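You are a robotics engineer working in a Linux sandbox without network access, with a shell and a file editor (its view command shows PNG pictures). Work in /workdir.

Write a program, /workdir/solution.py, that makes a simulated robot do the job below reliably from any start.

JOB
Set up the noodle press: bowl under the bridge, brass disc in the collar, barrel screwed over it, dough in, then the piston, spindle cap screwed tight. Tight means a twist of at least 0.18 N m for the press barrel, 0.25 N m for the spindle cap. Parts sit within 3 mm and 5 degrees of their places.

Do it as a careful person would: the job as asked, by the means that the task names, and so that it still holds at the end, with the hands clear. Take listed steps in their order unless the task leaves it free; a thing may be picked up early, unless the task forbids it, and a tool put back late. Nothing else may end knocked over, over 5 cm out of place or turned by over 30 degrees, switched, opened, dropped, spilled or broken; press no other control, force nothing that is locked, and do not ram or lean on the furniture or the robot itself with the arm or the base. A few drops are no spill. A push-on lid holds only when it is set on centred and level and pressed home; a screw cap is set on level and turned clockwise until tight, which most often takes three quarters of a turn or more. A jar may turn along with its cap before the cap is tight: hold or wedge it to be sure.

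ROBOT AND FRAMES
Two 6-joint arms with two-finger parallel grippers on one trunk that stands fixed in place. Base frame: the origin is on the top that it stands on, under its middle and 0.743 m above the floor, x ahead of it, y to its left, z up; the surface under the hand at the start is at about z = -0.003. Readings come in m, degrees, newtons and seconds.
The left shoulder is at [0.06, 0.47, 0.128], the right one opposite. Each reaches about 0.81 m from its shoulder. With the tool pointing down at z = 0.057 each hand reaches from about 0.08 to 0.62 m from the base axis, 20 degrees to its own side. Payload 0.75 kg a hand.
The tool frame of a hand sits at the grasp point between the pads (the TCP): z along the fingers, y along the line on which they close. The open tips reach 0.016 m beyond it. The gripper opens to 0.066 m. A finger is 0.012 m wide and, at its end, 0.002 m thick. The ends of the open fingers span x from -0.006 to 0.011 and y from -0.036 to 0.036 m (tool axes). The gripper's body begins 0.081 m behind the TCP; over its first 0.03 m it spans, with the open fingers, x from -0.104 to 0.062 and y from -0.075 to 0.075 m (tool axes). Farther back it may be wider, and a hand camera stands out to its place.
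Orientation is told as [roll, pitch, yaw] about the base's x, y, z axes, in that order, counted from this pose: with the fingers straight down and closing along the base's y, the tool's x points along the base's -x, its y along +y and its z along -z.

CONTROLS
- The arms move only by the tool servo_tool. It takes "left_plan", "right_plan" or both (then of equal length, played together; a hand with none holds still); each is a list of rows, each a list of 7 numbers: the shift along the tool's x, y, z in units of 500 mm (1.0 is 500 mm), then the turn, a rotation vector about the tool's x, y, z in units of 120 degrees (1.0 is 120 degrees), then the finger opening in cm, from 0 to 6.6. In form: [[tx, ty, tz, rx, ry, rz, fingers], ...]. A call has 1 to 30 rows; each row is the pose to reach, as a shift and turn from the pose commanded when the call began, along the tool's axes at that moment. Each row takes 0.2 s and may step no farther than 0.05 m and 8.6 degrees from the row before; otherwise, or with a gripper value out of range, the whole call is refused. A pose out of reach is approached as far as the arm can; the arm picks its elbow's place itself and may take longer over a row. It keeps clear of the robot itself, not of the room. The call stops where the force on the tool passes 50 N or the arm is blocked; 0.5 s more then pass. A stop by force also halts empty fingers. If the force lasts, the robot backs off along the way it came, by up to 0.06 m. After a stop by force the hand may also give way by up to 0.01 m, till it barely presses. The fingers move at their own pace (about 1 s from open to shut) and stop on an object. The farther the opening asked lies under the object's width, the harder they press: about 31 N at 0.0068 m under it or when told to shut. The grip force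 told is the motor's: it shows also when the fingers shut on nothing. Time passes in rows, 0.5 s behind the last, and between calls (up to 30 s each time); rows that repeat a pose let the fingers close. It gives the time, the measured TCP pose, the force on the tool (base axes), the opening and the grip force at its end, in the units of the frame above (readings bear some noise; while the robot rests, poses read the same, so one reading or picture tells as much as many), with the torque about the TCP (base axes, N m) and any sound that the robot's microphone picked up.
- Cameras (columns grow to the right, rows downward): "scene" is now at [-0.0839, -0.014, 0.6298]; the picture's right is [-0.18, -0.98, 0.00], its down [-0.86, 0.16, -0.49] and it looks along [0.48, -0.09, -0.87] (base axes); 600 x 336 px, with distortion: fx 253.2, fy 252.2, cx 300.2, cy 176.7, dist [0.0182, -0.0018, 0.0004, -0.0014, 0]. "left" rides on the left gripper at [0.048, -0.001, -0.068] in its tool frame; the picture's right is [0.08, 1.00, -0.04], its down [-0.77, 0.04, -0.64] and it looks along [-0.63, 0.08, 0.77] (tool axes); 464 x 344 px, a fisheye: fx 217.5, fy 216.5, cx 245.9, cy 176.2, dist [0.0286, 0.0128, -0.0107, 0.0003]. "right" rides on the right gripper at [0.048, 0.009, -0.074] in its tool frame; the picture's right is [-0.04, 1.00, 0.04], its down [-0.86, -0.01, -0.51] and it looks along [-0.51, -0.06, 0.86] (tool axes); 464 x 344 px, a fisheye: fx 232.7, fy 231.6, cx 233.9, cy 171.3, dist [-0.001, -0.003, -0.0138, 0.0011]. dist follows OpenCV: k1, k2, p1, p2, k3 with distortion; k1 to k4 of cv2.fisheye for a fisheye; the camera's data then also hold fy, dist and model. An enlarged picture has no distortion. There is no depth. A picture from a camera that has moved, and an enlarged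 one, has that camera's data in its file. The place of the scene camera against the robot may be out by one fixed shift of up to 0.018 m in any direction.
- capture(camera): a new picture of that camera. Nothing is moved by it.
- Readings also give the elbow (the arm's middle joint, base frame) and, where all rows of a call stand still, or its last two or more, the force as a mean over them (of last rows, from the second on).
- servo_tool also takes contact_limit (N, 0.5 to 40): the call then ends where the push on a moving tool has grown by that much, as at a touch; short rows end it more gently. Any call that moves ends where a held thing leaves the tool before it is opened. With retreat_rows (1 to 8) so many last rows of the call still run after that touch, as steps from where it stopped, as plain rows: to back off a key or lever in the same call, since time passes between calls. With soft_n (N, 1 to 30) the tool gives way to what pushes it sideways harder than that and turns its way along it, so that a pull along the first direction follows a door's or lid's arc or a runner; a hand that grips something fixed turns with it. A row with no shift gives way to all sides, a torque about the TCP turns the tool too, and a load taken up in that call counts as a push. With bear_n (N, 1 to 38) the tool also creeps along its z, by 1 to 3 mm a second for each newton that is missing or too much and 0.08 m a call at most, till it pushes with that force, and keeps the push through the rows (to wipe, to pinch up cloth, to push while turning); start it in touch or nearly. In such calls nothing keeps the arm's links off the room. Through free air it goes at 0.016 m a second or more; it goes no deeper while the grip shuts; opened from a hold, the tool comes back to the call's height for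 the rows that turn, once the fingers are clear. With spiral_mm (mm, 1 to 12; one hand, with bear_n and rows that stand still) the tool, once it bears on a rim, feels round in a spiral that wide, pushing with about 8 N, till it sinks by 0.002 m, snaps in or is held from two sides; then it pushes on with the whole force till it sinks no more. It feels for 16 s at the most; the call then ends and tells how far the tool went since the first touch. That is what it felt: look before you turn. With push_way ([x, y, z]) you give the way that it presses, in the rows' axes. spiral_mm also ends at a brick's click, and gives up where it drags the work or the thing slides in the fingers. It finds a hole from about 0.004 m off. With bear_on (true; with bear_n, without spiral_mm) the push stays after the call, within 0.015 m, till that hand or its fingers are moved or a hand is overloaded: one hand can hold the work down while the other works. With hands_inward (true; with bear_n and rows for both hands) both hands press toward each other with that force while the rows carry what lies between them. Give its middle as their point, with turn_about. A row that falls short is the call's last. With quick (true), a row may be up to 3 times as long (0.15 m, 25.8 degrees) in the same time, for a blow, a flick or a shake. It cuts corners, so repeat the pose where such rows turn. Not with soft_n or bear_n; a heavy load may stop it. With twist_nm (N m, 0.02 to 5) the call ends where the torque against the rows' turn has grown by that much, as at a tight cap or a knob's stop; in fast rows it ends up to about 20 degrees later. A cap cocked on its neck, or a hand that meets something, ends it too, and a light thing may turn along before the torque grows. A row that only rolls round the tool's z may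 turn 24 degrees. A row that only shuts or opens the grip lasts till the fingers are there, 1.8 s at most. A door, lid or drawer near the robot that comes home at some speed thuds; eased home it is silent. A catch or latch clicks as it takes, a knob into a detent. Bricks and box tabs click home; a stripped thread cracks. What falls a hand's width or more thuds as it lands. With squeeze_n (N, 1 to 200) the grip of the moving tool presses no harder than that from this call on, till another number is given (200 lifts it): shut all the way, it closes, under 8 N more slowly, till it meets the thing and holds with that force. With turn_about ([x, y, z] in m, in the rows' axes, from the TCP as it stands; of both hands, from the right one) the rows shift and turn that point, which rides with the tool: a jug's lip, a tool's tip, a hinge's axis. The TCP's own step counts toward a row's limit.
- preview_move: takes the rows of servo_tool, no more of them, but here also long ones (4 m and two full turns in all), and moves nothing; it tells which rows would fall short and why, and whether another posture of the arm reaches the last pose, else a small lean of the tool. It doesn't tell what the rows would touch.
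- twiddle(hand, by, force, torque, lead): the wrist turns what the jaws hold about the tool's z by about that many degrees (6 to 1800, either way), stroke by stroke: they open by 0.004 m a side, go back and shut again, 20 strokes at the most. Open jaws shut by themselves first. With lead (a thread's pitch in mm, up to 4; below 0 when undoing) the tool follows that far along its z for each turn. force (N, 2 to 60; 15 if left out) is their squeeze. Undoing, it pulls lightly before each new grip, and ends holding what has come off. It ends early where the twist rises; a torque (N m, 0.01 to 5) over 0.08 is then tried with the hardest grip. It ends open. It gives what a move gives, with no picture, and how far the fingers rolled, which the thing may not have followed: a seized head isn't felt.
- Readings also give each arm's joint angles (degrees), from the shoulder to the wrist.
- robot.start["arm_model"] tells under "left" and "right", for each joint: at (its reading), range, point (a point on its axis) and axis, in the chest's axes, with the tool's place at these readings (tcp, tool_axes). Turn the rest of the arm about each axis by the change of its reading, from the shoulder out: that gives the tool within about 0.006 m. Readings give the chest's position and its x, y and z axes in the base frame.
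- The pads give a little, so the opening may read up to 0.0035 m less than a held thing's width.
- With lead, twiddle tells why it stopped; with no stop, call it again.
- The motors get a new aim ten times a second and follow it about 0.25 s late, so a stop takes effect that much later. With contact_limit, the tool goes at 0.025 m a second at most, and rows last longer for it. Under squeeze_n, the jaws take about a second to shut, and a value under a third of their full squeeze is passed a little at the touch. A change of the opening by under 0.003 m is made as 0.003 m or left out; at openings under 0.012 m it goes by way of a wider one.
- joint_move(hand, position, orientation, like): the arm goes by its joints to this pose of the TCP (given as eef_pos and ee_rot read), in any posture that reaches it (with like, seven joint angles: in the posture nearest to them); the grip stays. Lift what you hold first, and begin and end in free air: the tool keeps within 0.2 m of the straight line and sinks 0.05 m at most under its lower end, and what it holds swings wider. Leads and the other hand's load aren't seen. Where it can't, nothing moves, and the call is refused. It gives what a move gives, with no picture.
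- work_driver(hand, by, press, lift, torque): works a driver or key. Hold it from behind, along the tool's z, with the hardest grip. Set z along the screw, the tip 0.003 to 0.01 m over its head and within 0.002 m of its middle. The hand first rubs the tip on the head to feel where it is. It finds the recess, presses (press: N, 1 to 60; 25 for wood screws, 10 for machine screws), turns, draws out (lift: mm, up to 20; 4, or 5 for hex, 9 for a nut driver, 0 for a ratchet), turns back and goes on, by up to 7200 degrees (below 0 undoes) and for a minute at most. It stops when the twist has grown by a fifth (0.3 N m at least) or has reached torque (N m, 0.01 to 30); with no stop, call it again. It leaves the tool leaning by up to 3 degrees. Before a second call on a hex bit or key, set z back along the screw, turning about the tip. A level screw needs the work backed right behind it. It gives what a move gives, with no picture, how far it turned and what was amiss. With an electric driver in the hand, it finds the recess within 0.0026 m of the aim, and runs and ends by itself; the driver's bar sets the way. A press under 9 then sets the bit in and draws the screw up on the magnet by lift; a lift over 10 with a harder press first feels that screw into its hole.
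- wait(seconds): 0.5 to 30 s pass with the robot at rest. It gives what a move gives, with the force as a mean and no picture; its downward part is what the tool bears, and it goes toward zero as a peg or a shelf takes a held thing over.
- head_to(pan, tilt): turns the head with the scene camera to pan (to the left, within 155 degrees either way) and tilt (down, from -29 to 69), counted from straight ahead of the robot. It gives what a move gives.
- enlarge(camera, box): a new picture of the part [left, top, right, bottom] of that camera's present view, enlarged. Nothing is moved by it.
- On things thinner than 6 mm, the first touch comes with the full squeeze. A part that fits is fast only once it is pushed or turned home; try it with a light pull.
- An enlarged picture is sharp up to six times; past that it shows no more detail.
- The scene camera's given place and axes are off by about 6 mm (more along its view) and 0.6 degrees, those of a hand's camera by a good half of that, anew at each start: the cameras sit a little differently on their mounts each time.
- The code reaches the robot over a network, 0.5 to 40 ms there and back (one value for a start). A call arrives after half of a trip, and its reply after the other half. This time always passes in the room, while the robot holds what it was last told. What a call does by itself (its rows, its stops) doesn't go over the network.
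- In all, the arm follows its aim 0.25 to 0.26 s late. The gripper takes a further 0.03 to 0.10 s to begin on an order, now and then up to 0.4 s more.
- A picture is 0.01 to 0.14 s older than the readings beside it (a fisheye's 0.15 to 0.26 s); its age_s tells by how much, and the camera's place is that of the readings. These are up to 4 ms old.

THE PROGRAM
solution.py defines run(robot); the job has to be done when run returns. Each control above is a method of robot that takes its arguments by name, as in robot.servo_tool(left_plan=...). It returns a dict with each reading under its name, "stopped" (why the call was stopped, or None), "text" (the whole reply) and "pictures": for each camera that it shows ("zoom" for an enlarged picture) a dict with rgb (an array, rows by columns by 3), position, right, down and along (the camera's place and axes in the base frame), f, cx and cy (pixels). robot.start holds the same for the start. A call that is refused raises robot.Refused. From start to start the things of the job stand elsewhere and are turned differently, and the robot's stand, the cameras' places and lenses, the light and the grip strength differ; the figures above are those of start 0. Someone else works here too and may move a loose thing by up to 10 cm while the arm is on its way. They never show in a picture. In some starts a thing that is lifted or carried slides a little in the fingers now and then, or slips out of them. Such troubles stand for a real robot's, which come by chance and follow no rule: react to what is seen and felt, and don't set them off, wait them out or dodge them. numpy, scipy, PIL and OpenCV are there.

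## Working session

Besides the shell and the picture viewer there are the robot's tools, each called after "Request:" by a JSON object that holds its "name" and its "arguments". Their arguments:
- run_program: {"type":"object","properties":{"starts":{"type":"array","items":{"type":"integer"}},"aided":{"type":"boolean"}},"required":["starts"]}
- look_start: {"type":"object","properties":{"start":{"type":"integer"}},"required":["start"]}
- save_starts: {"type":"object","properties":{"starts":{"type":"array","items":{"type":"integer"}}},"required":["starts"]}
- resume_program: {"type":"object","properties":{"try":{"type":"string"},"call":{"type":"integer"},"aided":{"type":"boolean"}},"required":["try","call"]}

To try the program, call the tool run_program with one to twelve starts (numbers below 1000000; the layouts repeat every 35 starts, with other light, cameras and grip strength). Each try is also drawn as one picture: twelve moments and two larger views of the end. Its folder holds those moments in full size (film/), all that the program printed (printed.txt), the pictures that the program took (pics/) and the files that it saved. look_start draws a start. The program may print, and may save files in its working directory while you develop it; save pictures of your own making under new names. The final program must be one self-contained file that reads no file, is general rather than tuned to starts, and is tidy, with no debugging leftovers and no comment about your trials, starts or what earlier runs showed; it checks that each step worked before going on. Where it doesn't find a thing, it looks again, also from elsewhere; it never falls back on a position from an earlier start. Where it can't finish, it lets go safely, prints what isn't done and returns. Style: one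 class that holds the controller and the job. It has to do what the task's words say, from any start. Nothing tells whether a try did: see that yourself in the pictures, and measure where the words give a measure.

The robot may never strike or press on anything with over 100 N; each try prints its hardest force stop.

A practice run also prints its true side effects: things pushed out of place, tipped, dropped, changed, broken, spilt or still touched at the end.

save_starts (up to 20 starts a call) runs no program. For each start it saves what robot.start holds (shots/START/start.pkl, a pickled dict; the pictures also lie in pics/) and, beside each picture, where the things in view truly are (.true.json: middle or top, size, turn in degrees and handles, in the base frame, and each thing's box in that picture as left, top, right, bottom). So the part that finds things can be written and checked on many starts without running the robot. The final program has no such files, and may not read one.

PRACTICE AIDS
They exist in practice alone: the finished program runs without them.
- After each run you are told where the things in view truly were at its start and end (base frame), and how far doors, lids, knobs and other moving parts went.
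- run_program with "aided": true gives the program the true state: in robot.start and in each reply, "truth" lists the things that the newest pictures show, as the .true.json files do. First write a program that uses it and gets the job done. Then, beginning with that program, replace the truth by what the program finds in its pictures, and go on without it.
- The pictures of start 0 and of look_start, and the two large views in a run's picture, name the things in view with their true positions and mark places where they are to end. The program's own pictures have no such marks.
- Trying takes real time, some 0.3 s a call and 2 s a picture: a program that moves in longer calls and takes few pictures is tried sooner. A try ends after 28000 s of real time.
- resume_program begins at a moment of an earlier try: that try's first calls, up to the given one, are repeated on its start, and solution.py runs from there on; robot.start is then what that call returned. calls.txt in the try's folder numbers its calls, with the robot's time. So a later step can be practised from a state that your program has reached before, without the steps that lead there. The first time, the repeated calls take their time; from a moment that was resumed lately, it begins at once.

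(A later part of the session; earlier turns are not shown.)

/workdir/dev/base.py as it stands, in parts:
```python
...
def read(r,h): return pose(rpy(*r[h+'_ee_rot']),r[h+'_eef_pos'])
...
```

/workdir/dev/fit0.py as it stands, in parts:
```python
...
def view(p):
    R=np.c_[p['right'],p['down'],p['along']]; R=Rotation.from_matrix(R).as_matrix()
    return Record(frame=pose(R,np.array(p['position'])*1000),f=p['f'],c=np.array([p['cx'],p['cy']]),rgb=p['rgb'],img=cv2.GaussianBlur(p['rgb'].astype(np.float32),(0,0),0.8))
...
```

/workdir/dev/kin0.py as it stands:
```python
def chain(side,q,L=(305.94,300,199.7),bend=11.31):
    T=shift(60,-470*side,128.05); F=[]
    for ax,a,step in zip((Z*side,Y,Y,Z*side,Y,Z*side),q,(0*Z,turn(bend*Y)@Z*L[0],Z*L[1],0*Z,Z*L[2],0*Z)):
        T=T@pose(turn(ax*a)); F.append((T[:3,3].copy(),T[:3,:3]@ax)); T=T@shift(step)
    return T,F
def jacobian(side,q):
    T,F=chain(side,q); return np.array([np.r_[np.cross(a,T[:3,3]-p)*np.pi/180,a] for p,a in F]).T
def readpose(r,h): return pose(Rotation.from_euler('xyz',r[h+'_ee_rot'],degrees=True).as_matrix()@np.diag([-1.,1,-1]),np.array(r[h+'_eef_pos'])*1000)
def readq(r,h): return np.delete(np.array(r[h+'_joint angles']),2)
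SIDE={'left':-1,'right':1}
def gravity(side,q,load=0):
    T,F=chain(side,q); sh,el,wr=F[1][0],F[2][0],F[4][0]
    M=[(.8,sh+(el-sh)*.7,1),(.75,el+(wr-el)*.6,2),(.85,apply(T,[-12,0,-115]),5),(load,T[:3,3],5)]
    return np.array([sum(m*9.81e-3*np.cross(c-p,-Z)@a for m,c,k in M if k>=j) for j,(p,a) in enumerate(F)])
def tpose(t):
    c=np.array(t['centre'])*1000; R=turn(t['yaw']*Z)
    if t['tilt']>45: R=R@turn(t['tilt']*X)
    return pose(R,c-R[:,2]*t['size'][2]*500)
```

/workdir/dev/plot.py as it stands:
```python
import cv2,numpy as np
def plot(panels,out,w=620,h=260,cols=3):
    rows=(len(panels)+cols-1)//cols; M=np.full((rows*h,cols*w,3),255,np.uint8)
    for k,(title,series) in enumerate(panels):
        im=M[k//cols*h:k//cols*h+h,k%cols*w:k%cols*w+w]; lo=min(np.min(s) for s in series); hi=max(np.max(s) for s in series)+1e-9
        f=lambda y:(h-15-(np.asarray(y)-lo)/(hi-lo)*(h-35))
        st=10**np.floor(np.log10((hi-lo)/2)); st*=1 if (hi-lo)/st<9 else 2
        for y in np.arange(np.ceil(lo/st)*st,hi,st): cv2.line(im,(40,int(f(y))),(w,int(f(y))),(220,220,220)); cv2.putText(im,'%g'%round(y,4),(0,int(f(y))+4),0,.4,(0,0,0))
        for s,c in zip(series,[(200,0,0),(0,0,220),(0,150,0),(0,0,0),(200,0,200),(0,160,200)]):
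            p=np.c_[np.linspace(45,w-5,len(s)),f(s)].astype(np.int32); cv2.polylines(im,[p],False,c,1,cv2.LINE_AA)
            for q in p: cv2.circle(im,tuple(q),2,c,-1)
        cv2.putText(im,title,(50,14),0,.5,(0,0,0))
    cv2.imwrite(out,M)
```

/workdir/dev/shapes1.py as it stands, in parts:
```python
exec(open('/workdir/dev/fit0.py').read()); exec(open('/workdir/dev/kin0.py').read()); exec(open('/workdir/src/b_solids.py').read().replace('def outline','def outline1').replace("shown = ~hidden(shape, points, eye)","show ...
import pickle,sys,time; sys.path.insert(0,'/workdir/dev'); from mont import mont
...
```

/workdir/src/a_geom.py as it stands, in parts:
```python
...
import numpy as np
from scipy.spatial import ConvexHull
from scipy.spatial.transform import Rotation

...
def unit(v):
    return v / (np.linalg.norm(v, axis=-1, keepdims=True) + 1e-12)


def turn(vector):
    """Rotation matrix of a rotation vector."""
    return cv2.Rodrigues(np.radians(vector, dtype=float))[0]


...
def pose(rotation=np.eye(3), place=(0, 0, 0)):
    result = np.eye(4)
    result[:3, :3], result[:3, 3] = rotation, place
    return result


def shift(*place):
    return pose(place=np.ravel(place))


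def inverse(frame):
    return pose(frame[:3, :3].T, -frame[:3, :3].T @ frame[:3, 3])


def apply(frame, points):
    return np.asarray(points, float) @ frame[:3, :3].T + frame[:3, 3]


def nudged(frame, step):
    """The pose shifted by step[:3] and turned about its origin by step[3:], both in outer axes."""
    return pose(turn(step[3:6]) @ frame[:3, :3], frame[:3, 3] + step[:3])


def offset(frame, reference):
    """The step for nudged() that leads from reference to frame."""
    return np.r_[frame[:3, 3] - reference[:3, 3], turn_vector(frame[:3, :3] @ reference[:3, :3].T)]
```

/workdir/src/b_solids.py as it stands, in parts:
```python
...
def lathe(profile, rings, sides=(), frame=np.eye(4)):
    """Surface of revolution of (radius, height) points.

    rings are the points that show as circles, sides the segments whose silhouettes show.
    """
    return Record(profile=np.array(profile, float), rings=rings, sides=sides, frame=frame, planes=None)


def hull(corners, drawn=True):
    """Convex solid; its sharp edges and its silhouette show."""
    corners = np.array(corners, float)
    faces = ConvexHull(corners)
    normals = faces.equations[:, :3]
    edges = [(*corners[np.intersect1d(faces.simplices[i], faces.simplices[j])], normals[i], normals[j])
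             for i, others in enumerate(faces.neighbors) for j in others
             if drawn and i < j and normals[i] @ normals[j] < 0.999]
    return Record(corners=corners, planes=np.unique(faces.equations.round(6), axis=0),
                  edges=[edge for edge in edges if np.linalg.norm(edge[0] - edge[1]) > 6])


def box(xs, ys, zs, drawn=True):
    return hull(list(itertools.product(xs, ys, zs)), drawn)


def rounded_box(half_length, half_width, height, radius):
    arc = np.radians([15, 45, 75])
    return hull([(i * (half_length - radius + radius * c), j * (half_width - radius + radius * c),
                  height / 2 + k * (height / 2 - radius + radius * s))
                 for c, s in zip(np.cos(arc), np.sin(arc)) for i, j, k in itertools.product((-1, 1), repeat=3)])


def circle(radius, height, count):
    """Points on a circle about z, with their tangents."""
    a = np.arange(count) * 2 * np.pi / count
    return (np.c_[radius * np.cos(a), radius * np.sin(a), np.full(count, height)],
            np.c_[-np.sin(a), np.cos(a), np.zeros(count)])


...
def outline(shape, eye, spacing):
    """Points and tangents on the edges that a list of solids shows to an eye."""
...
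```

```bash
cd /workdir; cat dev/geo3.py | head -60; cat dev/mv2.py; ls runs/009_start0 runs/009_start0/pics | head -50
```

```text
exec(open('/workdir/dev/shapes1.py').read())
from scipy.optimize import least_squares
O=[]
for run,SC in(('007_start10',.9849),('008_start27',1.0265),('008_start11',.9588)):
    L=pickle.load(open(f'runs/{run}/log.pkl','rb')); TT={}
    for i,l in enumerate(L):
        TT.update({t['name']:t for t in l['truth']})
        if l['tag'] not in PAR: continue
        v=view(l['pic']); Tw=tpose(TT[l['tag']]); o=Record(run=run,i=i,n=l['tag'],v=v,Tw=Tw,SC=SC,h=l['cam'],T0=inverse(v.frame)@Tw)
        if o.h!='scene': o.q=readq(l['state'],o.h); o.Tr=readpose(l['state'],o.h); o.g=gravity(SIDE[o.h],o.q); o.J=jacobian(SIDE[o.h],o.q)
        sh=build(o.n,PAR[o.n],SC)
        try: o.T,o.s=max([refine(v,sh,T,o.T0,[15,15,15,3,3,3]) for T in search(v,sh,[shift(unit(o.T0[:3,3])*d)@o.T0 for d in(-10,-5,0,5,10)],18,k=4,keep=2)],key=lambda a:a[1])
        except Exception as e: continue
        O.append(o)
def pred(o,x):
    Tt=nudged(o.Tr,o.J@(x[:6]+x[6:12]*o.g+x[12:18]*np.tanh(o.g/.03)))
    return Tt@nudged(inverse(o.Tr)@o.v.frame,x[18:24])
for rep in range(3):
    for run in {o.run for o in O}:
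        for h in SIDE:
            I=[o for o in O if o.run==run and o.h==h]
            def resid(x):
                E=np.array([offset(pred(o,x)@o.T,o.Tw)*[1,1,1,2,2,2*(o.n=='press bridge')]*(.2 if o.n in('spindle cap','press barrel') else 1) for o in I if o.s>.4])
                return np.r_[E.ravel(),x[:18]*.5,x[18:21]/3,x[21:]/.4]
            x=least_squares(resid,np.zeros(24),loss='soft_l1').x
            for o in I:
                T0=inverse(pred(o,x))@o.Tw; sh=build(o.n,PAR[o.n],o.SC)
                o.T,o.s=max([refine(o.v,sh,T,T0,[2,2,2,1,1,1] if o.n not in('spindle cap','press barrel') else [4,4,4,4,4,4]) for T in(T0,o.T)],key=lambda a:a[1])
            if rep==2: print(run,h,x.round(2))
    for n in PAR:
        I=[o for o in O if o.n==n and o.s>.3]
        PAR[n],Ts=shapefit(n,PAR[n],[o.v for o in I],[o.T for o in I],[o.SC for o in I],build,sched=(3,2,1.5,1.2,1) if rep<2 else (1.5,1.2,1,1))
        for o,T in zip(I,Ts): o.T=T
for o in O: del o.v
pickle.dump((PAR,O),open('dev/res3.pkl','wb'))
exec(open('/workdir/src/a_geom.py').read()); exec(open('/workdir/dev/kin0.py').read()); exec(open('/workdir/dev/plot.py').read())
import pickle
np.set_printoptions(suppress=True,precision=2,linewidth=200)
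m=pickle.load(open('runs/010_start1/moves.pkl','rb'))
e=np.array([a['qc']-a['q'] for a in m]); F=np.array([a['F']+a['M'] for a in m]); J=jacobian(1,m[0]['q'])
A=np.c_[e,np.ones(len(e))]; C=np.linalg.lstsq(A,F)[0]; print(C.T,(F-A@C).std(0)); print(np.linalg.inv(J*np.r_[[.18/np.pi]*3,1,1,1][:,None]).T)
B=np.c_[F,np.ones(len(e))]; p=B@np.linalg.lstsq(B,e)[0]
plot([('joint %d'%j,[e[:,j],p[:,j]]) for j in range(6)]+[('xyz'[j],[(e@J.T)[:,j]]) for j in range(3)],'view/a.png')
runs/009_start0:
calls.txt
film
film.png
log.pkl
moves.pkl
pics
printed.txt
solution.py

runs/009_start0/pics:
000_left.json
000_left.png
000_right.json
000_right.png
000_scene.json
000_scene.png
005_left.json
005_left.png
006_zoom.json
006_zoom.png
008_right.json
008_right.png
009_zoom.json
009_zoom.png
011_left.json
011_left.png
012_zoom.json
012_zoom.png
015_right.json
015_right.png
016_zoom.json
016_zoom.png
018_left.json
018_left.png
019_zoom.json
019_zoom.png
021_right.json
021_right.png
022_zoom.json
022_zoom.png
024_left.json
024_left.png
025_zoom.json
025_zoom.png
028_right.json
028_right.png
029_zoom.json
029_zoom.png
031_left.json
```

```bash
cd /workdir; python3 - <<'E'
import pickle,sys,cv2,numpy as np
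sys.path.insert(0,'dev'); from mont import mont
L=pickle.load(open('runs/009_start0/log.pkl','rb'))
print([l['tag'] for l in L])
ims=[l['pic']['rgb'][...,::-1] for l in L if l['tag']=='handz'][:8]+[l['pic']['rgb'][...,::-1] for l in L if l['tag']=='fingers'][:4]
ims=[cv2.resize((255*(i/255.)**.6).astype(np.uint8),(400,400)) for i in ims]
while len(ims)%4: ims.append(ims[0]*0)
cv2.imwrite('view/a.png',np.vstack([np.hstack(ims[i:i+4]) for i in range(0,len(ims),4)]))
E
cat dev/mont.py
```

```text
['full', 'fingers', 'full', 'fingers', 'full', 'fingers', 'full', 'fingers', 'full', 'fingers', 'full', 'fingers', 'full', 'fingers', 'full', 'fingers', 'full', 'fingers', 'full', 'fingers', 'full', 'hand', 'full', 'handz', 'full', 'hand', 'full', 'handz', 'full', 'hand', 'full', 'handz', 'full', 'hand', 'full', 'handz']
import sys, cv2, numpy as np
def mont(files, out, cols=3, scale=1.0, labels=None):
    ims=[cv2.imread(f) if isinstance(f,str) else f for f in files]
    ims=[cv2.resize(i,None,fx=scale,fy=scale,interpolation=cv2.INTER_CUBIC if scale>1 else cv2.INTER_AREA) for i in ims]
    h=max(i.shape[0] for i in ims); w=max(i.shape[1] for i in ims)
    rows=(len(ims)+cols-1)//cols
    M=np.zeros((rows*h,cols*w,3),np.uint8)
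    for k,i in enumerate(ims):
        i=i.copy()
        l=labels[k] if labels else (files[k].split('/')[-1] if isinstance(files[k],str) else str(k))
        cv2.putText(i,str(l),(4,14),0,0.5,(0,255,255),1,cv2.LINE_AA)
        M[k//cols*h:k//cols*h+i.shape[0],k%cols*w:k%cols*w+i.shape[1]]=i
    cv2.imwrite(out,M)
if __name__=='__main__':
    mont(sys.argv[4:],sys.argv[1],int(sys.argv[2]),float(sys.argv[3]))
```

View /workdir/view/a.png

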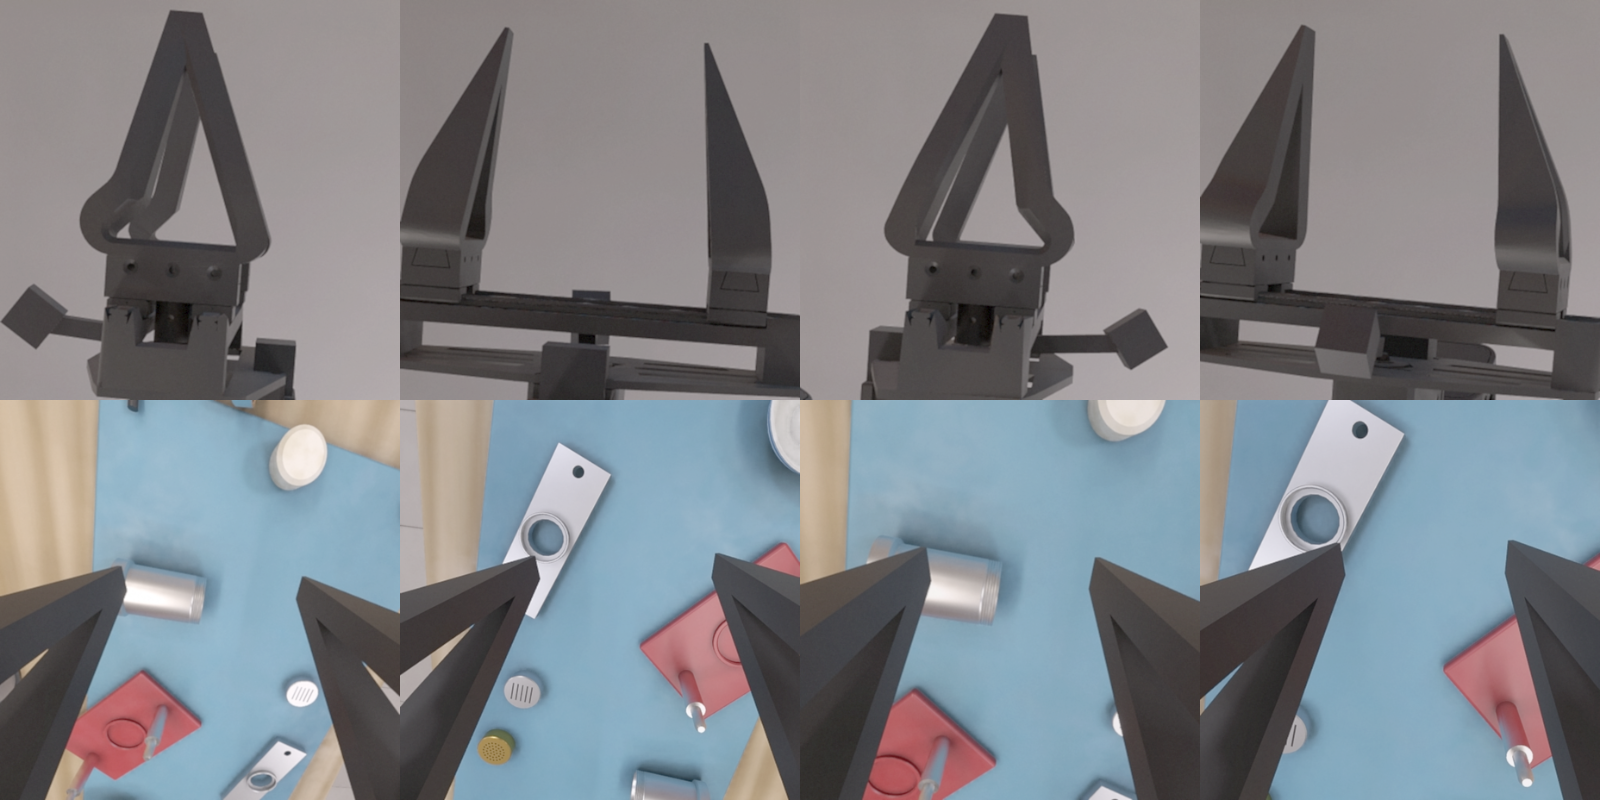

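```bash
cd /workdir; python3 - <<'E'
import pickle
from types import SimpleNamespace as Record
PAR,O=pickle.load(open('dev/res3.pkl','rb'))
for n,p in PAR.items(): print(n,{k:round(float(v),2) for k,v in p.items()})
s=pickle.load(open('shots/0/start.pkl','rb'))
print({k:v for k,v in s['pictures']['left'].items() if k!='rgb'}); print({k:v for k,v in s['pictures']['scene'].items() if k!='rgb'}); print(s.keys())
E
cat runs/006_start35/printed.txt | head -30; cat runs/005_start0/printed.txt | head
```

```text
noodle press stand {'_L': 91.8, 'W': 59.61, 't': 13.02, '_rr': 2.5, 'ro': 29.49, 'ri': 25.35, 'rb': 25.31, 'rh': 16.77, 'px': 71.89, 'pr': 8.66, 'ph': 67.74, 'qr': 4.81, 'qh': 87.5, 'tr': 2.87, '_H': 90.9}
blue-rimmed bowl {'_R': 53.0, '_H': 43.2, 'ri': 51.35, 'rb': 19.19, 'zb': 5.45, 'r1': 52.41, 'z1': 40.23, 'r2': 51.52, 'z2': 36.35, 'r3': 47.61, 'r4': 40.31, 'r5': 28.5, 'rf': 21.8}
press bridge {'_L': 85.0, 'W': 27.78, 't': 11.54, 'b': 0.2, 'px': 71.62, 'hr': 5.66, 'cr': 18.4, 'ci': 23.42, 'co': 24.68, '_ch': 17.5, 'cb': 22.54, 'cz': 16.46}
brass noodle disc {'_R': 21.75, '_H': 14.5, 'r': 20.85, 'h': 13.4, 'b': 0.71}
rice dough roll {'_R': 20.25, '_H': 42.5, 'r': 16.39, 'h': 38.6, 'b': 3.79}
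green piston {'_R': 21.93, '_H': 23.2, 'r': 20.52, 'h': 21.63, 'b': 0.15}
press barrel {'R': 28.45, 'h1': 11.66, 'r': 25.07, 'h2': 14.55, '_h3': 77.0, 'rt': 24.54, '_H': 87.0, 'ri': 23.48, 'rs': 26.17, 'hs': 7.09, 'rb': 22.64, 'rs2': 26.3}
spindle cap {'R': 28.12, 'h': 16.67, 'rb': 9.8, 'hb': 27.31, 'rs': 4.48, 'hs': 90.86, 'rh': 7.62, '_H': 104.5, 'br': 4.15, 'bl': 40.45, 'bz': 97.71, 'ri': 26.0, 'hi': 10.62, 'ri2': 25.05}
{'position': array([0.2813, 0.1294, 0.3439]), 'right': array([-0.0725,  0.9962,  0.0503]), 'down': array([0.7767, 0.0247, 0.6294]), 'along': array([ 0.6256,  0.0846, -0.7755]), 'f': 217.5, 'cx': 245.9, 'cy': 176.2, 'fy': 216.5, 'dist': array([ 0.0286,  0.0128, -0.0107,  0.0003]), 'model': 'fisheye', 'age_s': 0.243}
{'position': array([-0.0839, -0.014 ,  0.6298]), 'right': array([-0.1816, -0.9834,  0.    ]), 'down': array([-0.8581,  0.1584, -0.4884]), 'along': array([ 0.4803, -0.0887, -0.8726]), 'f': 253.2, 'cx': 300.2, 'cy': 176.7, 'fy': 252.2, 'dist': array([ 0.0182, -0.0018,  0.0004, -0.0014,  0.    ]), 'model': 'radial', 'age_s': 0.095}
dict_keys(['stopped', 'text', 'time', 'left_eef_pos', 'left_ee_rot', 'left_contact_force', 'left_ft_torque', 'left_width', 'left_grip_force', 'left_joint angles', 'left_elbow', 'right_eef_pos', 'right_ee_rot', 'right_contact_force', 'right_ft_torque', 'right_width', 'right_grip_force', 'right_joint angles', 'right_elbow', 'chest position', 'chest axes', 'head pan, tilt', 'pictures', 'arm_model'])
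right t 0.9 err [ 0.4  0.4  6.3  0.2 -0.3 -0.1] F [1.0, 1.5, 3.2] q [52.4, 17.0, 0.0, 81.0, 0.0, 81.7, 52.5] w 0.066 None 0.5s
left t 1.9 err [ 2.3  0.  -3.4  0.2  0.2  0.3] F [6.2, -5.5, 2.4] q [44.7, 5.0, 0.0, 80.3, 0.1, 95.0, 45.0] w 0.066 None 0.4s
left t 5.4 err [-0.2  0.3  4.7 -0.1 -0.9 -0.1] F [-0.5, -0.2, 0.8] q [34.8, -2.3, 0.0, 113.9, 61.9, 49.3, -90.7] w 0.066 None 1.3s
left [60, 40, 400, 300] {'position': array([0.3319, 0.2048, 0.2052]), 'right': array([ 0.9993,  0.0233, -0.0286]), 'down': array([0.0268, 0.0754, 0.9968]), 'along': array([ 0.0254, -0.9969,  0.0747]), 'f': 225.5, 'cx': 205.1, 'cy': 236.2, 'age_s': 0.188, 'rgb': (464, 464, 3)}
left [0, 0, 464, 344] {'position': array([0.3318, 0.2048, 0.2052]), 'right': array([ 0.9993,  0.0233, -0.0291]), 'down': array([0.0272, 0.0758, 0.9967]), 'along': array([ 0.0254, -0.9968,  0.0751]), 'f': 108.2, 'cx': 231.8, 'cy': 231.8, 'age_s': 0.184, 'rgb': (464, 464, 3)}
left [0, 0, 116, 86] {'position': array([0.3318, 0.2047, 0.2052]), 'right': array([ 0.9993,  0.0234, -0.0295]), 'down': array([0.0277, 0.0761, 0.9967]), 'along': array([ 0.0255, -0.9968,  0.0754]), 'f': 266.7, 'cx': 571.7, 'cy': 571.7, 'age_s': 0.191, 'rgb': (464, 464, 3)}
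right t 8.7 err [ 0.3  0.3  3.7  0.3 -0.2 -0.1] F [0.5, 1.7, 2.1] q [52.4, 17.0, 0.0, 81.5, 0.0, 81.2, -37.5] w 0.066 None 1.2s
left [60, 40, 400, 300] {'position': array([0.3318, 0.2047, 0.2052]), 'right': array([ 0.9993,  0.0235, -0.0302]), 'down': array([0.0283, 0.0767, 0.9966]), 'along': array([ 0.0258, -0.9968,  0.0759]), 'f': 225.5, 'cx': 205.1, 'cy': 236.2, 'age_s': 0.171, 'rgb': (464, 464, 3)}
right t 10.0 err [ 0.   1.3  7.6  0.6 -0.4  0.4] F [0.7, 0.6, 2.9] q [42.2, 22.0, 0.0, 90.8, 0.1, 66.5, -21.2] w 0.066 None 0.7s
right [116, 40, 348, 212] {'position': array([ 0.3604, -0.2182,  0.1385]), 'right': array([-0.8677,  0.497 , -0.0025]), 'down': array([0.3868, 0.6784, 0.6246]), 'along': array([ 0.3121,  0.5411, -0.7809]), 'f': 381.6, 'cx': 235.5, 'cy': 349.4, 'age_s': 0.204, 'rgb': (464, 464, 3)}
right t 1.1 err [-0.8  0.6  6.9  0.2 -0.4  0.3] F [0.6, 1.4, 3.7] q [64.3, 14.6, 0.0, 78.6, -0.2, 86.4, 64.0] w 0.0661 None 0.6s
time: 1.1
left_eef_pos: [0.3282, 0.1301, 0.2741]
left_ee_rot: [0.6, 0.5, -0.3]
left_contact_force: [3.8, -5.7, 3.2]
left_ft_torque: [0.18, 0.09, 0.05]
left_width: 0.0661
left_grip_force: 0.1
left_joint angles: [51.7, 17.3, 0.0, 57.8, 0.0, 105.7, 51.4]
left_elbow: [0.1502, 0.355, 0.3969]
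```

```bash
cd /workdir; cat >> src/b_solids.py <<'E'


def skin(shape, spacing=3.5):
    """Points spread over the surface of a list of solids."""
    points = []
    for solid in shape:
        if solid.planes is not None:
            spans = zip(solid.corners.min(0), solid.corners.max(0))
            points.append(grid(*(np.linspace(a, b, int((b - a) / spacing) + 1) for a, b in spans)))
            continue
        for a, b in zip(solid.profile, solid.profile[1:]):
            for r, z in np.linspace(a, b, int(np.linalg.norm(b - a) / spacing) + 1, endpoint=False):
                points.append(apply(solid.frame, circle(r, z, int(2 * np.pi * r / spacing) + 1)[0]))
    return np.vstack(points)
E
python3 - <<'E'
import re
p='/workdir/src/b_solids.py'; s=open(p).read()
s=s.replace('''def hull(corners, drawn=True):''','def hull(corners):').replace("if drawn and i < j","if i < j")
s=s.replace('''def box(xs, ys, zs, drawn=True):
    return hull(list(itertools.product(xs, ys, zs)), drawn)
''','''def grid(*values):
    return np.array(list(itertools.product(*values)), float)
''')
open(p,'w').write(s)
p='/workdir/src/a_geom.py'; s=open(p).read()
s=s.replace("from scipy.spatial import ConvexHull\n","from scipy.spatial import ConvexHull, cKDTree\nfrom scipy.spatial.distance import cdist\n")
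s=s.replace('''def inverse(frame):''','''def spin(vector):
    return pose(turn(vector))


def inverse(frame):''')
open(p,'w').write(s)
E
cat > src/c_parts.py <<'E'


# ---------------------------------------------------------------- the parts, at their nominal size

def puck(radius, height, bevel):
    return [lathe([(0, 0), (radius - bevel, 0), (radius, bevel), (radius, height - bevel), (radius - bevel, height),
                   (0, height)], (1, 2, 3, 4), (2,))]


def pinches(height, depth, leans, radius=0, slope=0):
    """Tool poses that put the spot depth behind the fingertips on a part, by their lean from its axis."""
    return {signed: shift(0, radius, height) @ spin(-slope * X) @ spin((180 - signed) * Y) @ shift(-3, 0, depth - 16)
            for lean in leans for signed in (lean, -lean)}


def part(shape, **facts):
    return Record(shape=shape, skin=skin(shape), **{'spins': range(0, 360, 15), 'squeeze': 200, **facts})


POST = [(8.66, 13), (8.66, 67.7), (4.8, 67.7), (4.8, 87.5), (2.9, 90.9), (0, 90.9)]
POSTS = [shift(-71.7, 0, 0), shift(71.7, 0, 0)]

# A part ends seat above the origin of its base. It first meets the press entry above that, and is let go drop above it.
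PARTS = {
    'stand': part(
        [rounded_box(91.8, 59.6, 13, 2.5), lathe([(29.5, 13), (29.5, 16.8), (25.3, 16.8), (25.3, 13)], range(4))]
        + [lathe(POST, (1, 2, 4), (0, 2), post) for post in POSTS]),
    'bowl': part(
        [lathe([(0, 0), (21.8, 0), (21.8, 5), (28.5, 8), (40.3, 15), (47.6, 26), (51.5, 36.35), (52.4, 40.2),
                (53, 43.2), (51.35, 43.2), (44.6, 26), (37.3, 16), (19.2, 5.45), (0, 5.45)],
               (1, 6, 7, 8, 9, 12), range(1, 6))],
        base='stand', seat=13, entry=4, drop=0, width=3, grips=pinches(36, 7, (0, 15, 30, 45), 50, 18)),
    'bridge': part(
        [hull(grid((-85, 85), (-27.8, 27.8), (0, 11.55))),
         lathe([(24.7, 11.55), (24.7, 17.5), (23.4, 17.5), (22.55, 16.5), (22.55, 11.55), (18.4, 11.55)],
               range(6), (0,))] + [lathe([(5.66, 11.55)], (0,), (), post) for post in POSTS],
        base='stand', seat=67.7, entry=23.2, drop=0, width=55.6, grips=pinches(7.5, 5, (0, 15, 30, 45)),
        spins=(0, 180)),
    'disc': part(
        puck(21.75, 14.5, 1),
        base='bridge', seat=11.55, entry=6, drop=2, width=43.5, grips=pinches(10.5, 4, (0, 15, 30, 45))),
    'barrel': part(
        [lathe([(26.2, 0), (28.45, 0), (28.45, 11.66), (25.07, 14.55), (25.07, 77), (24.55, 87), (23.5, 87),
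                (22.64, 85), (22.64, 7.1), (26.3, 7.1), (26.2, 0)], (0, 1, 2, 3, 5, 6, 8, 9), (1, 3))],
        base='bridge', seat=11.55, entry=14.5, drop=0, width=50.1,
        grips=pinches(58, 12, (0, 15, 30, 45, 60, 75, 90))),
    'dough': part(
        puck(20.25, 42.5, 3.85),
        base='barrel', seat=14.5, entry=72.5, drop=52, width=40.5, grips=pinches(28, 6, (0, 15, 30, 45, 60)),
        squeeze=3.5),
    'piston': part(
        puck(21.93, 23.2, 1.4),
        base='barrel', seat=57, entry=30, drop=18, width=43.9, grips=pinches(18, 4, (0, 15, 30, 45))),
    'cap': part(
        [lathe([(0, 10.6), (25.05, 10.6), (26, 0), (28.1, 0), (28.1, 16.7), (9.8, 16.7), (9.8, 27.3), (4.5, 27.3),
                (4.5, 90.9), (7.6, 90.9), (7.6, 104.5), (0, 104.5)], (1, 2, 3, 4, 5, 6, 9, 10), (3, 5, 7, 9)),
         lathe([(0, -40.5), (4.15, -40.5), (4.15, 40.5), (0, 40.5)], (1, 2), (1,), pose(turn(90 * Y), 97.7 * Z))],
        base='barrel', seat=77, entry=10, drop=0, width=9, grips=pinches(46, 10, (45, 60, 75, 90))),
    'spare disc': part(puck(21.75, 14.5, 1)),
}
E
cat > src/d_vision.py <<'E'


# ---------------------------------------------------------------- fitting shapes to the edges in a picture

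def picture(data):
    """An enlarged picture; covered() will tell which points, in the camera's frame, other things hide."""
    return Record(rgb=data['rgb'], focal=data['f'], centre=np.array([data['cx'], data['cy']]), covered=None,
                  smooth=cv2.GaussianBlur(data['rgb'].astype(np.float32), (0, 0), 0.8))


def project(view, points):
    return points[..., :2] / points[..., 2:].clip(1) * view.focal + view.centre


def raw_pixels(lens, points):
    """Near enough where points in a camera's frame lie in its plain, distorted picture."""
    aside = np.linalg.norm(points[:, :2], axis=1, keepdims=True) + 1e-9
    bent = np.arctan2(aside, points[:, 2:]) if lens['model'] == 'fisheye' else aside / points[:, 2:].clip(1)
    return points[:, :2] / aside * bent * (1 + lens['dist'][0] * bent ** 2) * lens['f'] + [lens['cx'], lens['cy']]


def trace(view, shape, place, spacing=2.5):
    """The edges that a shape should show, and how far a nudge of its place moves each across itself."""
    points, tangents = outline(shape, inverse(place)[:3, 3], spacing)
    points = apply(place, points)
    pixels = project(view, points)
    normals = unit(project(view, points + 0.1 * tangents @ place[:3, :3].T) - pixels) @ [[0, 1], [-1, 0]]
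    shown = ((pixels > 3) & (pixels < np.subtract(view.rgb.shape[1::-1], 4))).all(1) & ~view.covered(points)
    points, normals = points[shown], normals[shown]
    pull = np.c_[normals, -(normals * points[:, :2]).sum(1) / points[:, 2]] * view.focal / points[:, 2:]
    return Record(points=points, pixels=pixels[shown], normals=normals, share=shown.mean(),
                  slopes=np.c_[pull, np.radians(np.cross(points - place[:3, 3], pull))])


def edges_across(view, edges, reach):
    """Distances and strengths of the four clearest edges in the picture beside each expected one."""
    steps = np.arange(-reach - 2, reach + 3)
    across = edges.pixels[:, None] + steps[:, None] * edges.normals[:, None]
    along = (edges.normals @ [[0, 1], [-1, 0]])[:, None]
    colours = np.mean([cv2.remap(view.smooth, np.float32(across + k * along), None, cv2.INTER_LINEAR,
                                 borderMode=cv2.BORDER_REPLICATE) for k in (-3, -1.5, 0, 1.5, 3)], 0)
    contrast = np.linalg.norm(colours[:, 2:] - colours[:, :-2], axis=2) / 2
    a, b, c = contrast[:, :-2], contrast[:, 1:-1], contrast[:, 2:]
    strengths = np.where((b > a) & (b >= c), b * b / (b * b + 16), 0)
    distances = steps[2:-2] + ((a - c) / (2 * (a - 2 * b + c).clip(max=-1e-6))).clip(-0.5, 0.5)
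    best = np.argsort(-strengths, 1)[:, :4]
    return np.take_along_axis(distances, best, 1), np.take_along_axis(strengths, best, 1)


def direction_maps(rgb, shrink):
    """For each of twelve directions, a small map of how clearly an edge faces that way."""
    small = cv2.resize(rgb, None, fx=1 / shrink, fy=1 / shrink, interpolation=cv2.INTER_AREA)
    small = cv2.GaussianBlur(np.float32(small), (0, 0), 0.6)
    dx, dy = cv2.Sobel(small, -1, 1, 0) / 8, cv2.Sobel(small, -1, 0, 1) / 8
    xx, yy, xy = (dx * dx).sum(2), (dy * dy).sum(2), (dx * dy).sum(2)
    maps = [((xx - yy) * np.cos(a) + 2 * xy * np.sin(a)) / (xx + yy + 25) for a in np.arange(12) * np.pi / 6]
    return np.array([cv2.GaussianBlur(np.float32(m * np.abs(m)).clip(-0.2), (0, 0), 1) for m in maps])


def direction_bins(normals):
    return np.round(np.arctan2(normals[:, 1], normals[:, 0]) * 12 / np.pi).astype(int) % 12


def slide(view, shape, places, reach, shrink=3):
    """The places, each shifted across the picture to where its edges match best; the best come first."""
    pixel = shrink * places[0][2, 3] / view.focal
    span = min(int(reach / abs(pixel)) + 1, 60)
    maps = np.pad(direction_maps(view.rgb, shrink), ((0, 0), (span, span + 1), (span, span + 1)))
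    found = []
    for place in places:
        edges = trace(view, shape, place, 5)
        votes = np.zeros((2 * span + 1, 2 * span + 1), np.float32)
        for (x, y), way in zip(((edges.pixels + 0.5) // shrink).astype(int), direction_bins(edges.normals)):
            votes += maps[way, y:y + 2 * span + 1, x:x + 2 * span + 1]
        y, x = np.subtract(np.unravel_index(votes.argmax(), votes.shape), span) * pixel
        found.append((votes.max() / (len(edges.pixels) + 10), shift(x, y, 0) @ place))
    return [place for _, place in sorted(found, key=lambda item: -item[0])]


def refine(view, shape, place, guess, stiffness, random):
    """Draws a place onto the nearest edges, tied to the guess by a stiffness; the score is the share that match."""
    for reach, tries in ((14, 30), (6, 10), (3, 1)):
        edges = trace(view, shape, place)
        slopes = edges.slopes
        if len(slopes) < 25:
            return Record(score=0)
        distances, strengths = edges_across(view, edges, reach)
        scatter = np.linalg.inv(slopes.T @ slopes / len(slopes) * (5 / reach) ** 2 + stiffness)
        steps = random.normal(size=(tries, 6)) @ np.linalg.cholesky(scatter).T
        steps[0], tie = 0, stiffness @ offset(place, guess)
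        for blur in np.geomspace(reach / 3.5, max(0.8, reach / 10), 10):
            match = strengths * np.exp(-0.5 * ((distances - (steps @ slopes.T)[..., None]) / blur) ** 2)
            weights = match / (match.sum(2, keepdims=True) + 0.15) * 0.15 / blur ** 2
            normal = slopes.T * weights.sum(2)[:, None] @ slopes
            steps = np.linalg.solve(normal + stiffness, ((weights * distances).sum(2) @ slopes - tie)[..., None])[..., 0]
        scores = match.max(2).mean(1)
        best = scores.argmax()
        place = nudged(place, steps[best])
    variance = 0.3 ** 2 + (0.15 * view.focal / edges.points[:, 2].mean()) ** 2
    return Record(place=place, score=scores[best], share=edges.share,
                  information=slopes.T * match[best].max(1) @ slopes * 12 * edges.share / len(slopes) / variance)


def locate(view, shape, guess, spread, random):
    """The best fit of a shape near a guess, in the camera's frame, that has the covariance spread."""
    slopes = trace(view, shape, guess, 5).slopes
    starts = [guess]
    if (slopes @ spread * slopes).sum() > 12 * len(slopes):
        places = [nudged(guess, step) for step in random.multivariate_normal(np.zeros(6), spread, 14)]
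        starts += slide(view, shape, starts + places, 3.5 * np.sqrt(spread[0, 0] + spread[1, 1]))[:3]
    stiffness = np.linalg.inv(4 * spread + np.eye(6))
    return max((refine(view, shape, start, guess, stiffness, random) for start in starts), key=lambda fit: fit.score)
E
cat > src/e_arm.py <<'E'


# ---------------------------------------------------------------- the arms

SIDES = {'left': -1, 'right': 1}
OTHER = {'left': 'right', 'right': 'left'}
UPPER_ARM, FOREARM, HAND, BEND = 305.94, 300.0, 199.7, 11.31
LOWEST = np.array([-168, -98, 22, -168, 12, -168])
HIGHEST = np.array([168, 67, 172, 168, 122, 168])
PARKED = np.array([5.0, -15, 100, 0, 95, 0])
TRUNK = np.array([(0, 0, 10, 60), (0, 0, 60, 45)] + [(-z / 12, 0, z, 45) for z in range(100, 700, 40)])
GRIPPER_BODY = np.vstack([grid((-20, 2, 24), range(-63, 64, 18), [-94], [15]), grid([0], [0], (-125, -160, -200), [38]),
                          [(48, 0, -98, 14), (55, 0, -80, 19), (-80, 0, -124, 30), (-48, 0, -132, 26)]])


def shoulder(side):
    return np.array([60, -470 * side, 128.05])


def chain(side, joints):
    """Tool pose, wrist and elbow for the six joint angles."""
    waist = turn(side * joints[0] * Z)
    forearm = waist @ turn((joints[1] + joints[2]) * Y)
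    tool = forearm @ turn(side * joints[3] * Z) @ turn(joints[4] * Y) @ turn(side * joints[5] * Z)
    elbow = shoulder(side) + UPPER_ARM * waist @ turn((joints[1] + BEND) * Y)[:, 2]
    wrist = elbow + FOREARM * forearm[:, 2]
    return pose(tool, wrist + HAND * tool[:, 2]), wrist, elbow


def solve(side, tool):
    """Joint angles for a tool pose; allowed() tells whether the arm can take them."""
    x, y, z = tool[:3, 3] - HAND * tool[:3, 2] - shoulder(side)
    cosine = np.clip((x * x + y * y + z * z - UPPER_ARM ** 2 - FOREARM ** 2) / (2 * UPPER_ARM * FOREARM), -1, 1)
    elbow = np.arccos(cosine)
    lift = np.arctan2(np.hypot(x, y), z) - np.arctan2(FOREARM * np.sin(elbow), UPPER_ARM + FOREARM * cosine)
    waist, lift, elbow = np.degrees([np.arctan2(y, x), lift, elbow])
    rest = (turn(waist * Z) @ turn((lift + elbow) * Y)).T @ tool[:3, :3]
    swivel, pitch, roll = np.degrees([np.arctan2(rest[1, 2], rest[0, 2]), np.arccos(np.clip(rest[2, 2], -1, 1)),
                                      np.arctan2(rest[2, 1], -rest[2, 0])])
    return np.array([side * waist, lift - BEND, elbow + BEND, side * swivel, pitch, side * roll])


def leeway(joints):
    """How far the joints are from their limits; below zero beyond them."""
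    return min((joints - LOWEST).min(), (HIGHEST - joints).min())


def finger_balls():
    """One finger as balls (x, y, z, radius), with its pad at y = 0."""
    balls = []
    for back in (1, 4, 7.5, 12, 18, 25, 34, 45, 58, 72, 88):
        taper = min(back, 72)
        radius = 0.9 + 0.125 * taper
        low, high = radius - 2.5 - 0.35 * taper, 8.5 + 0.37 * taper - radius
        balls += [(x, radius, 16 - back, radius) for x in np.linspace(low, high, 4)]
    return np.array(balls)


FINGER = finger_balls()


def hand_balls(tool, opening):
    finger = FINGER + [0, opening / 2, 0, 0]
    balls = np.vstack([finger, finger * [1, -1, 1, 1], GRIPPER_BODY])
    return np.c_[apply(tool, balls[:, :3]), balls[:, 3]]


def arm_balls(side, joints, opening):
    tool, wrist, elbow = chain(side, joints)
    return np.vstack([hand_balls(tool, opening), np.linspace([*wrist, 32], [*elbow, 42], 8),
                      np.linspace([*elbow, 45], [*shoulder(side), 55], 7)])


def behind_balls(balls, points, eye, margin):
    """Which points the balls, grown by the margin, hide from the eye."""
    centres, lengths = balls[:, :3] - eye, np.linalg.norm(points - eye, axis=1, keepdims=True)
    along = (points - eye) / lengths @ centres.T
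    room = (centres ** 2).sum(1) - (balls[:, 3] + margin) ** 2
    return ((along > np.sqrt(np.abs(room))) & (along < lengths) & (room > 0)).any(1)
E
```

```text
(no output)
```

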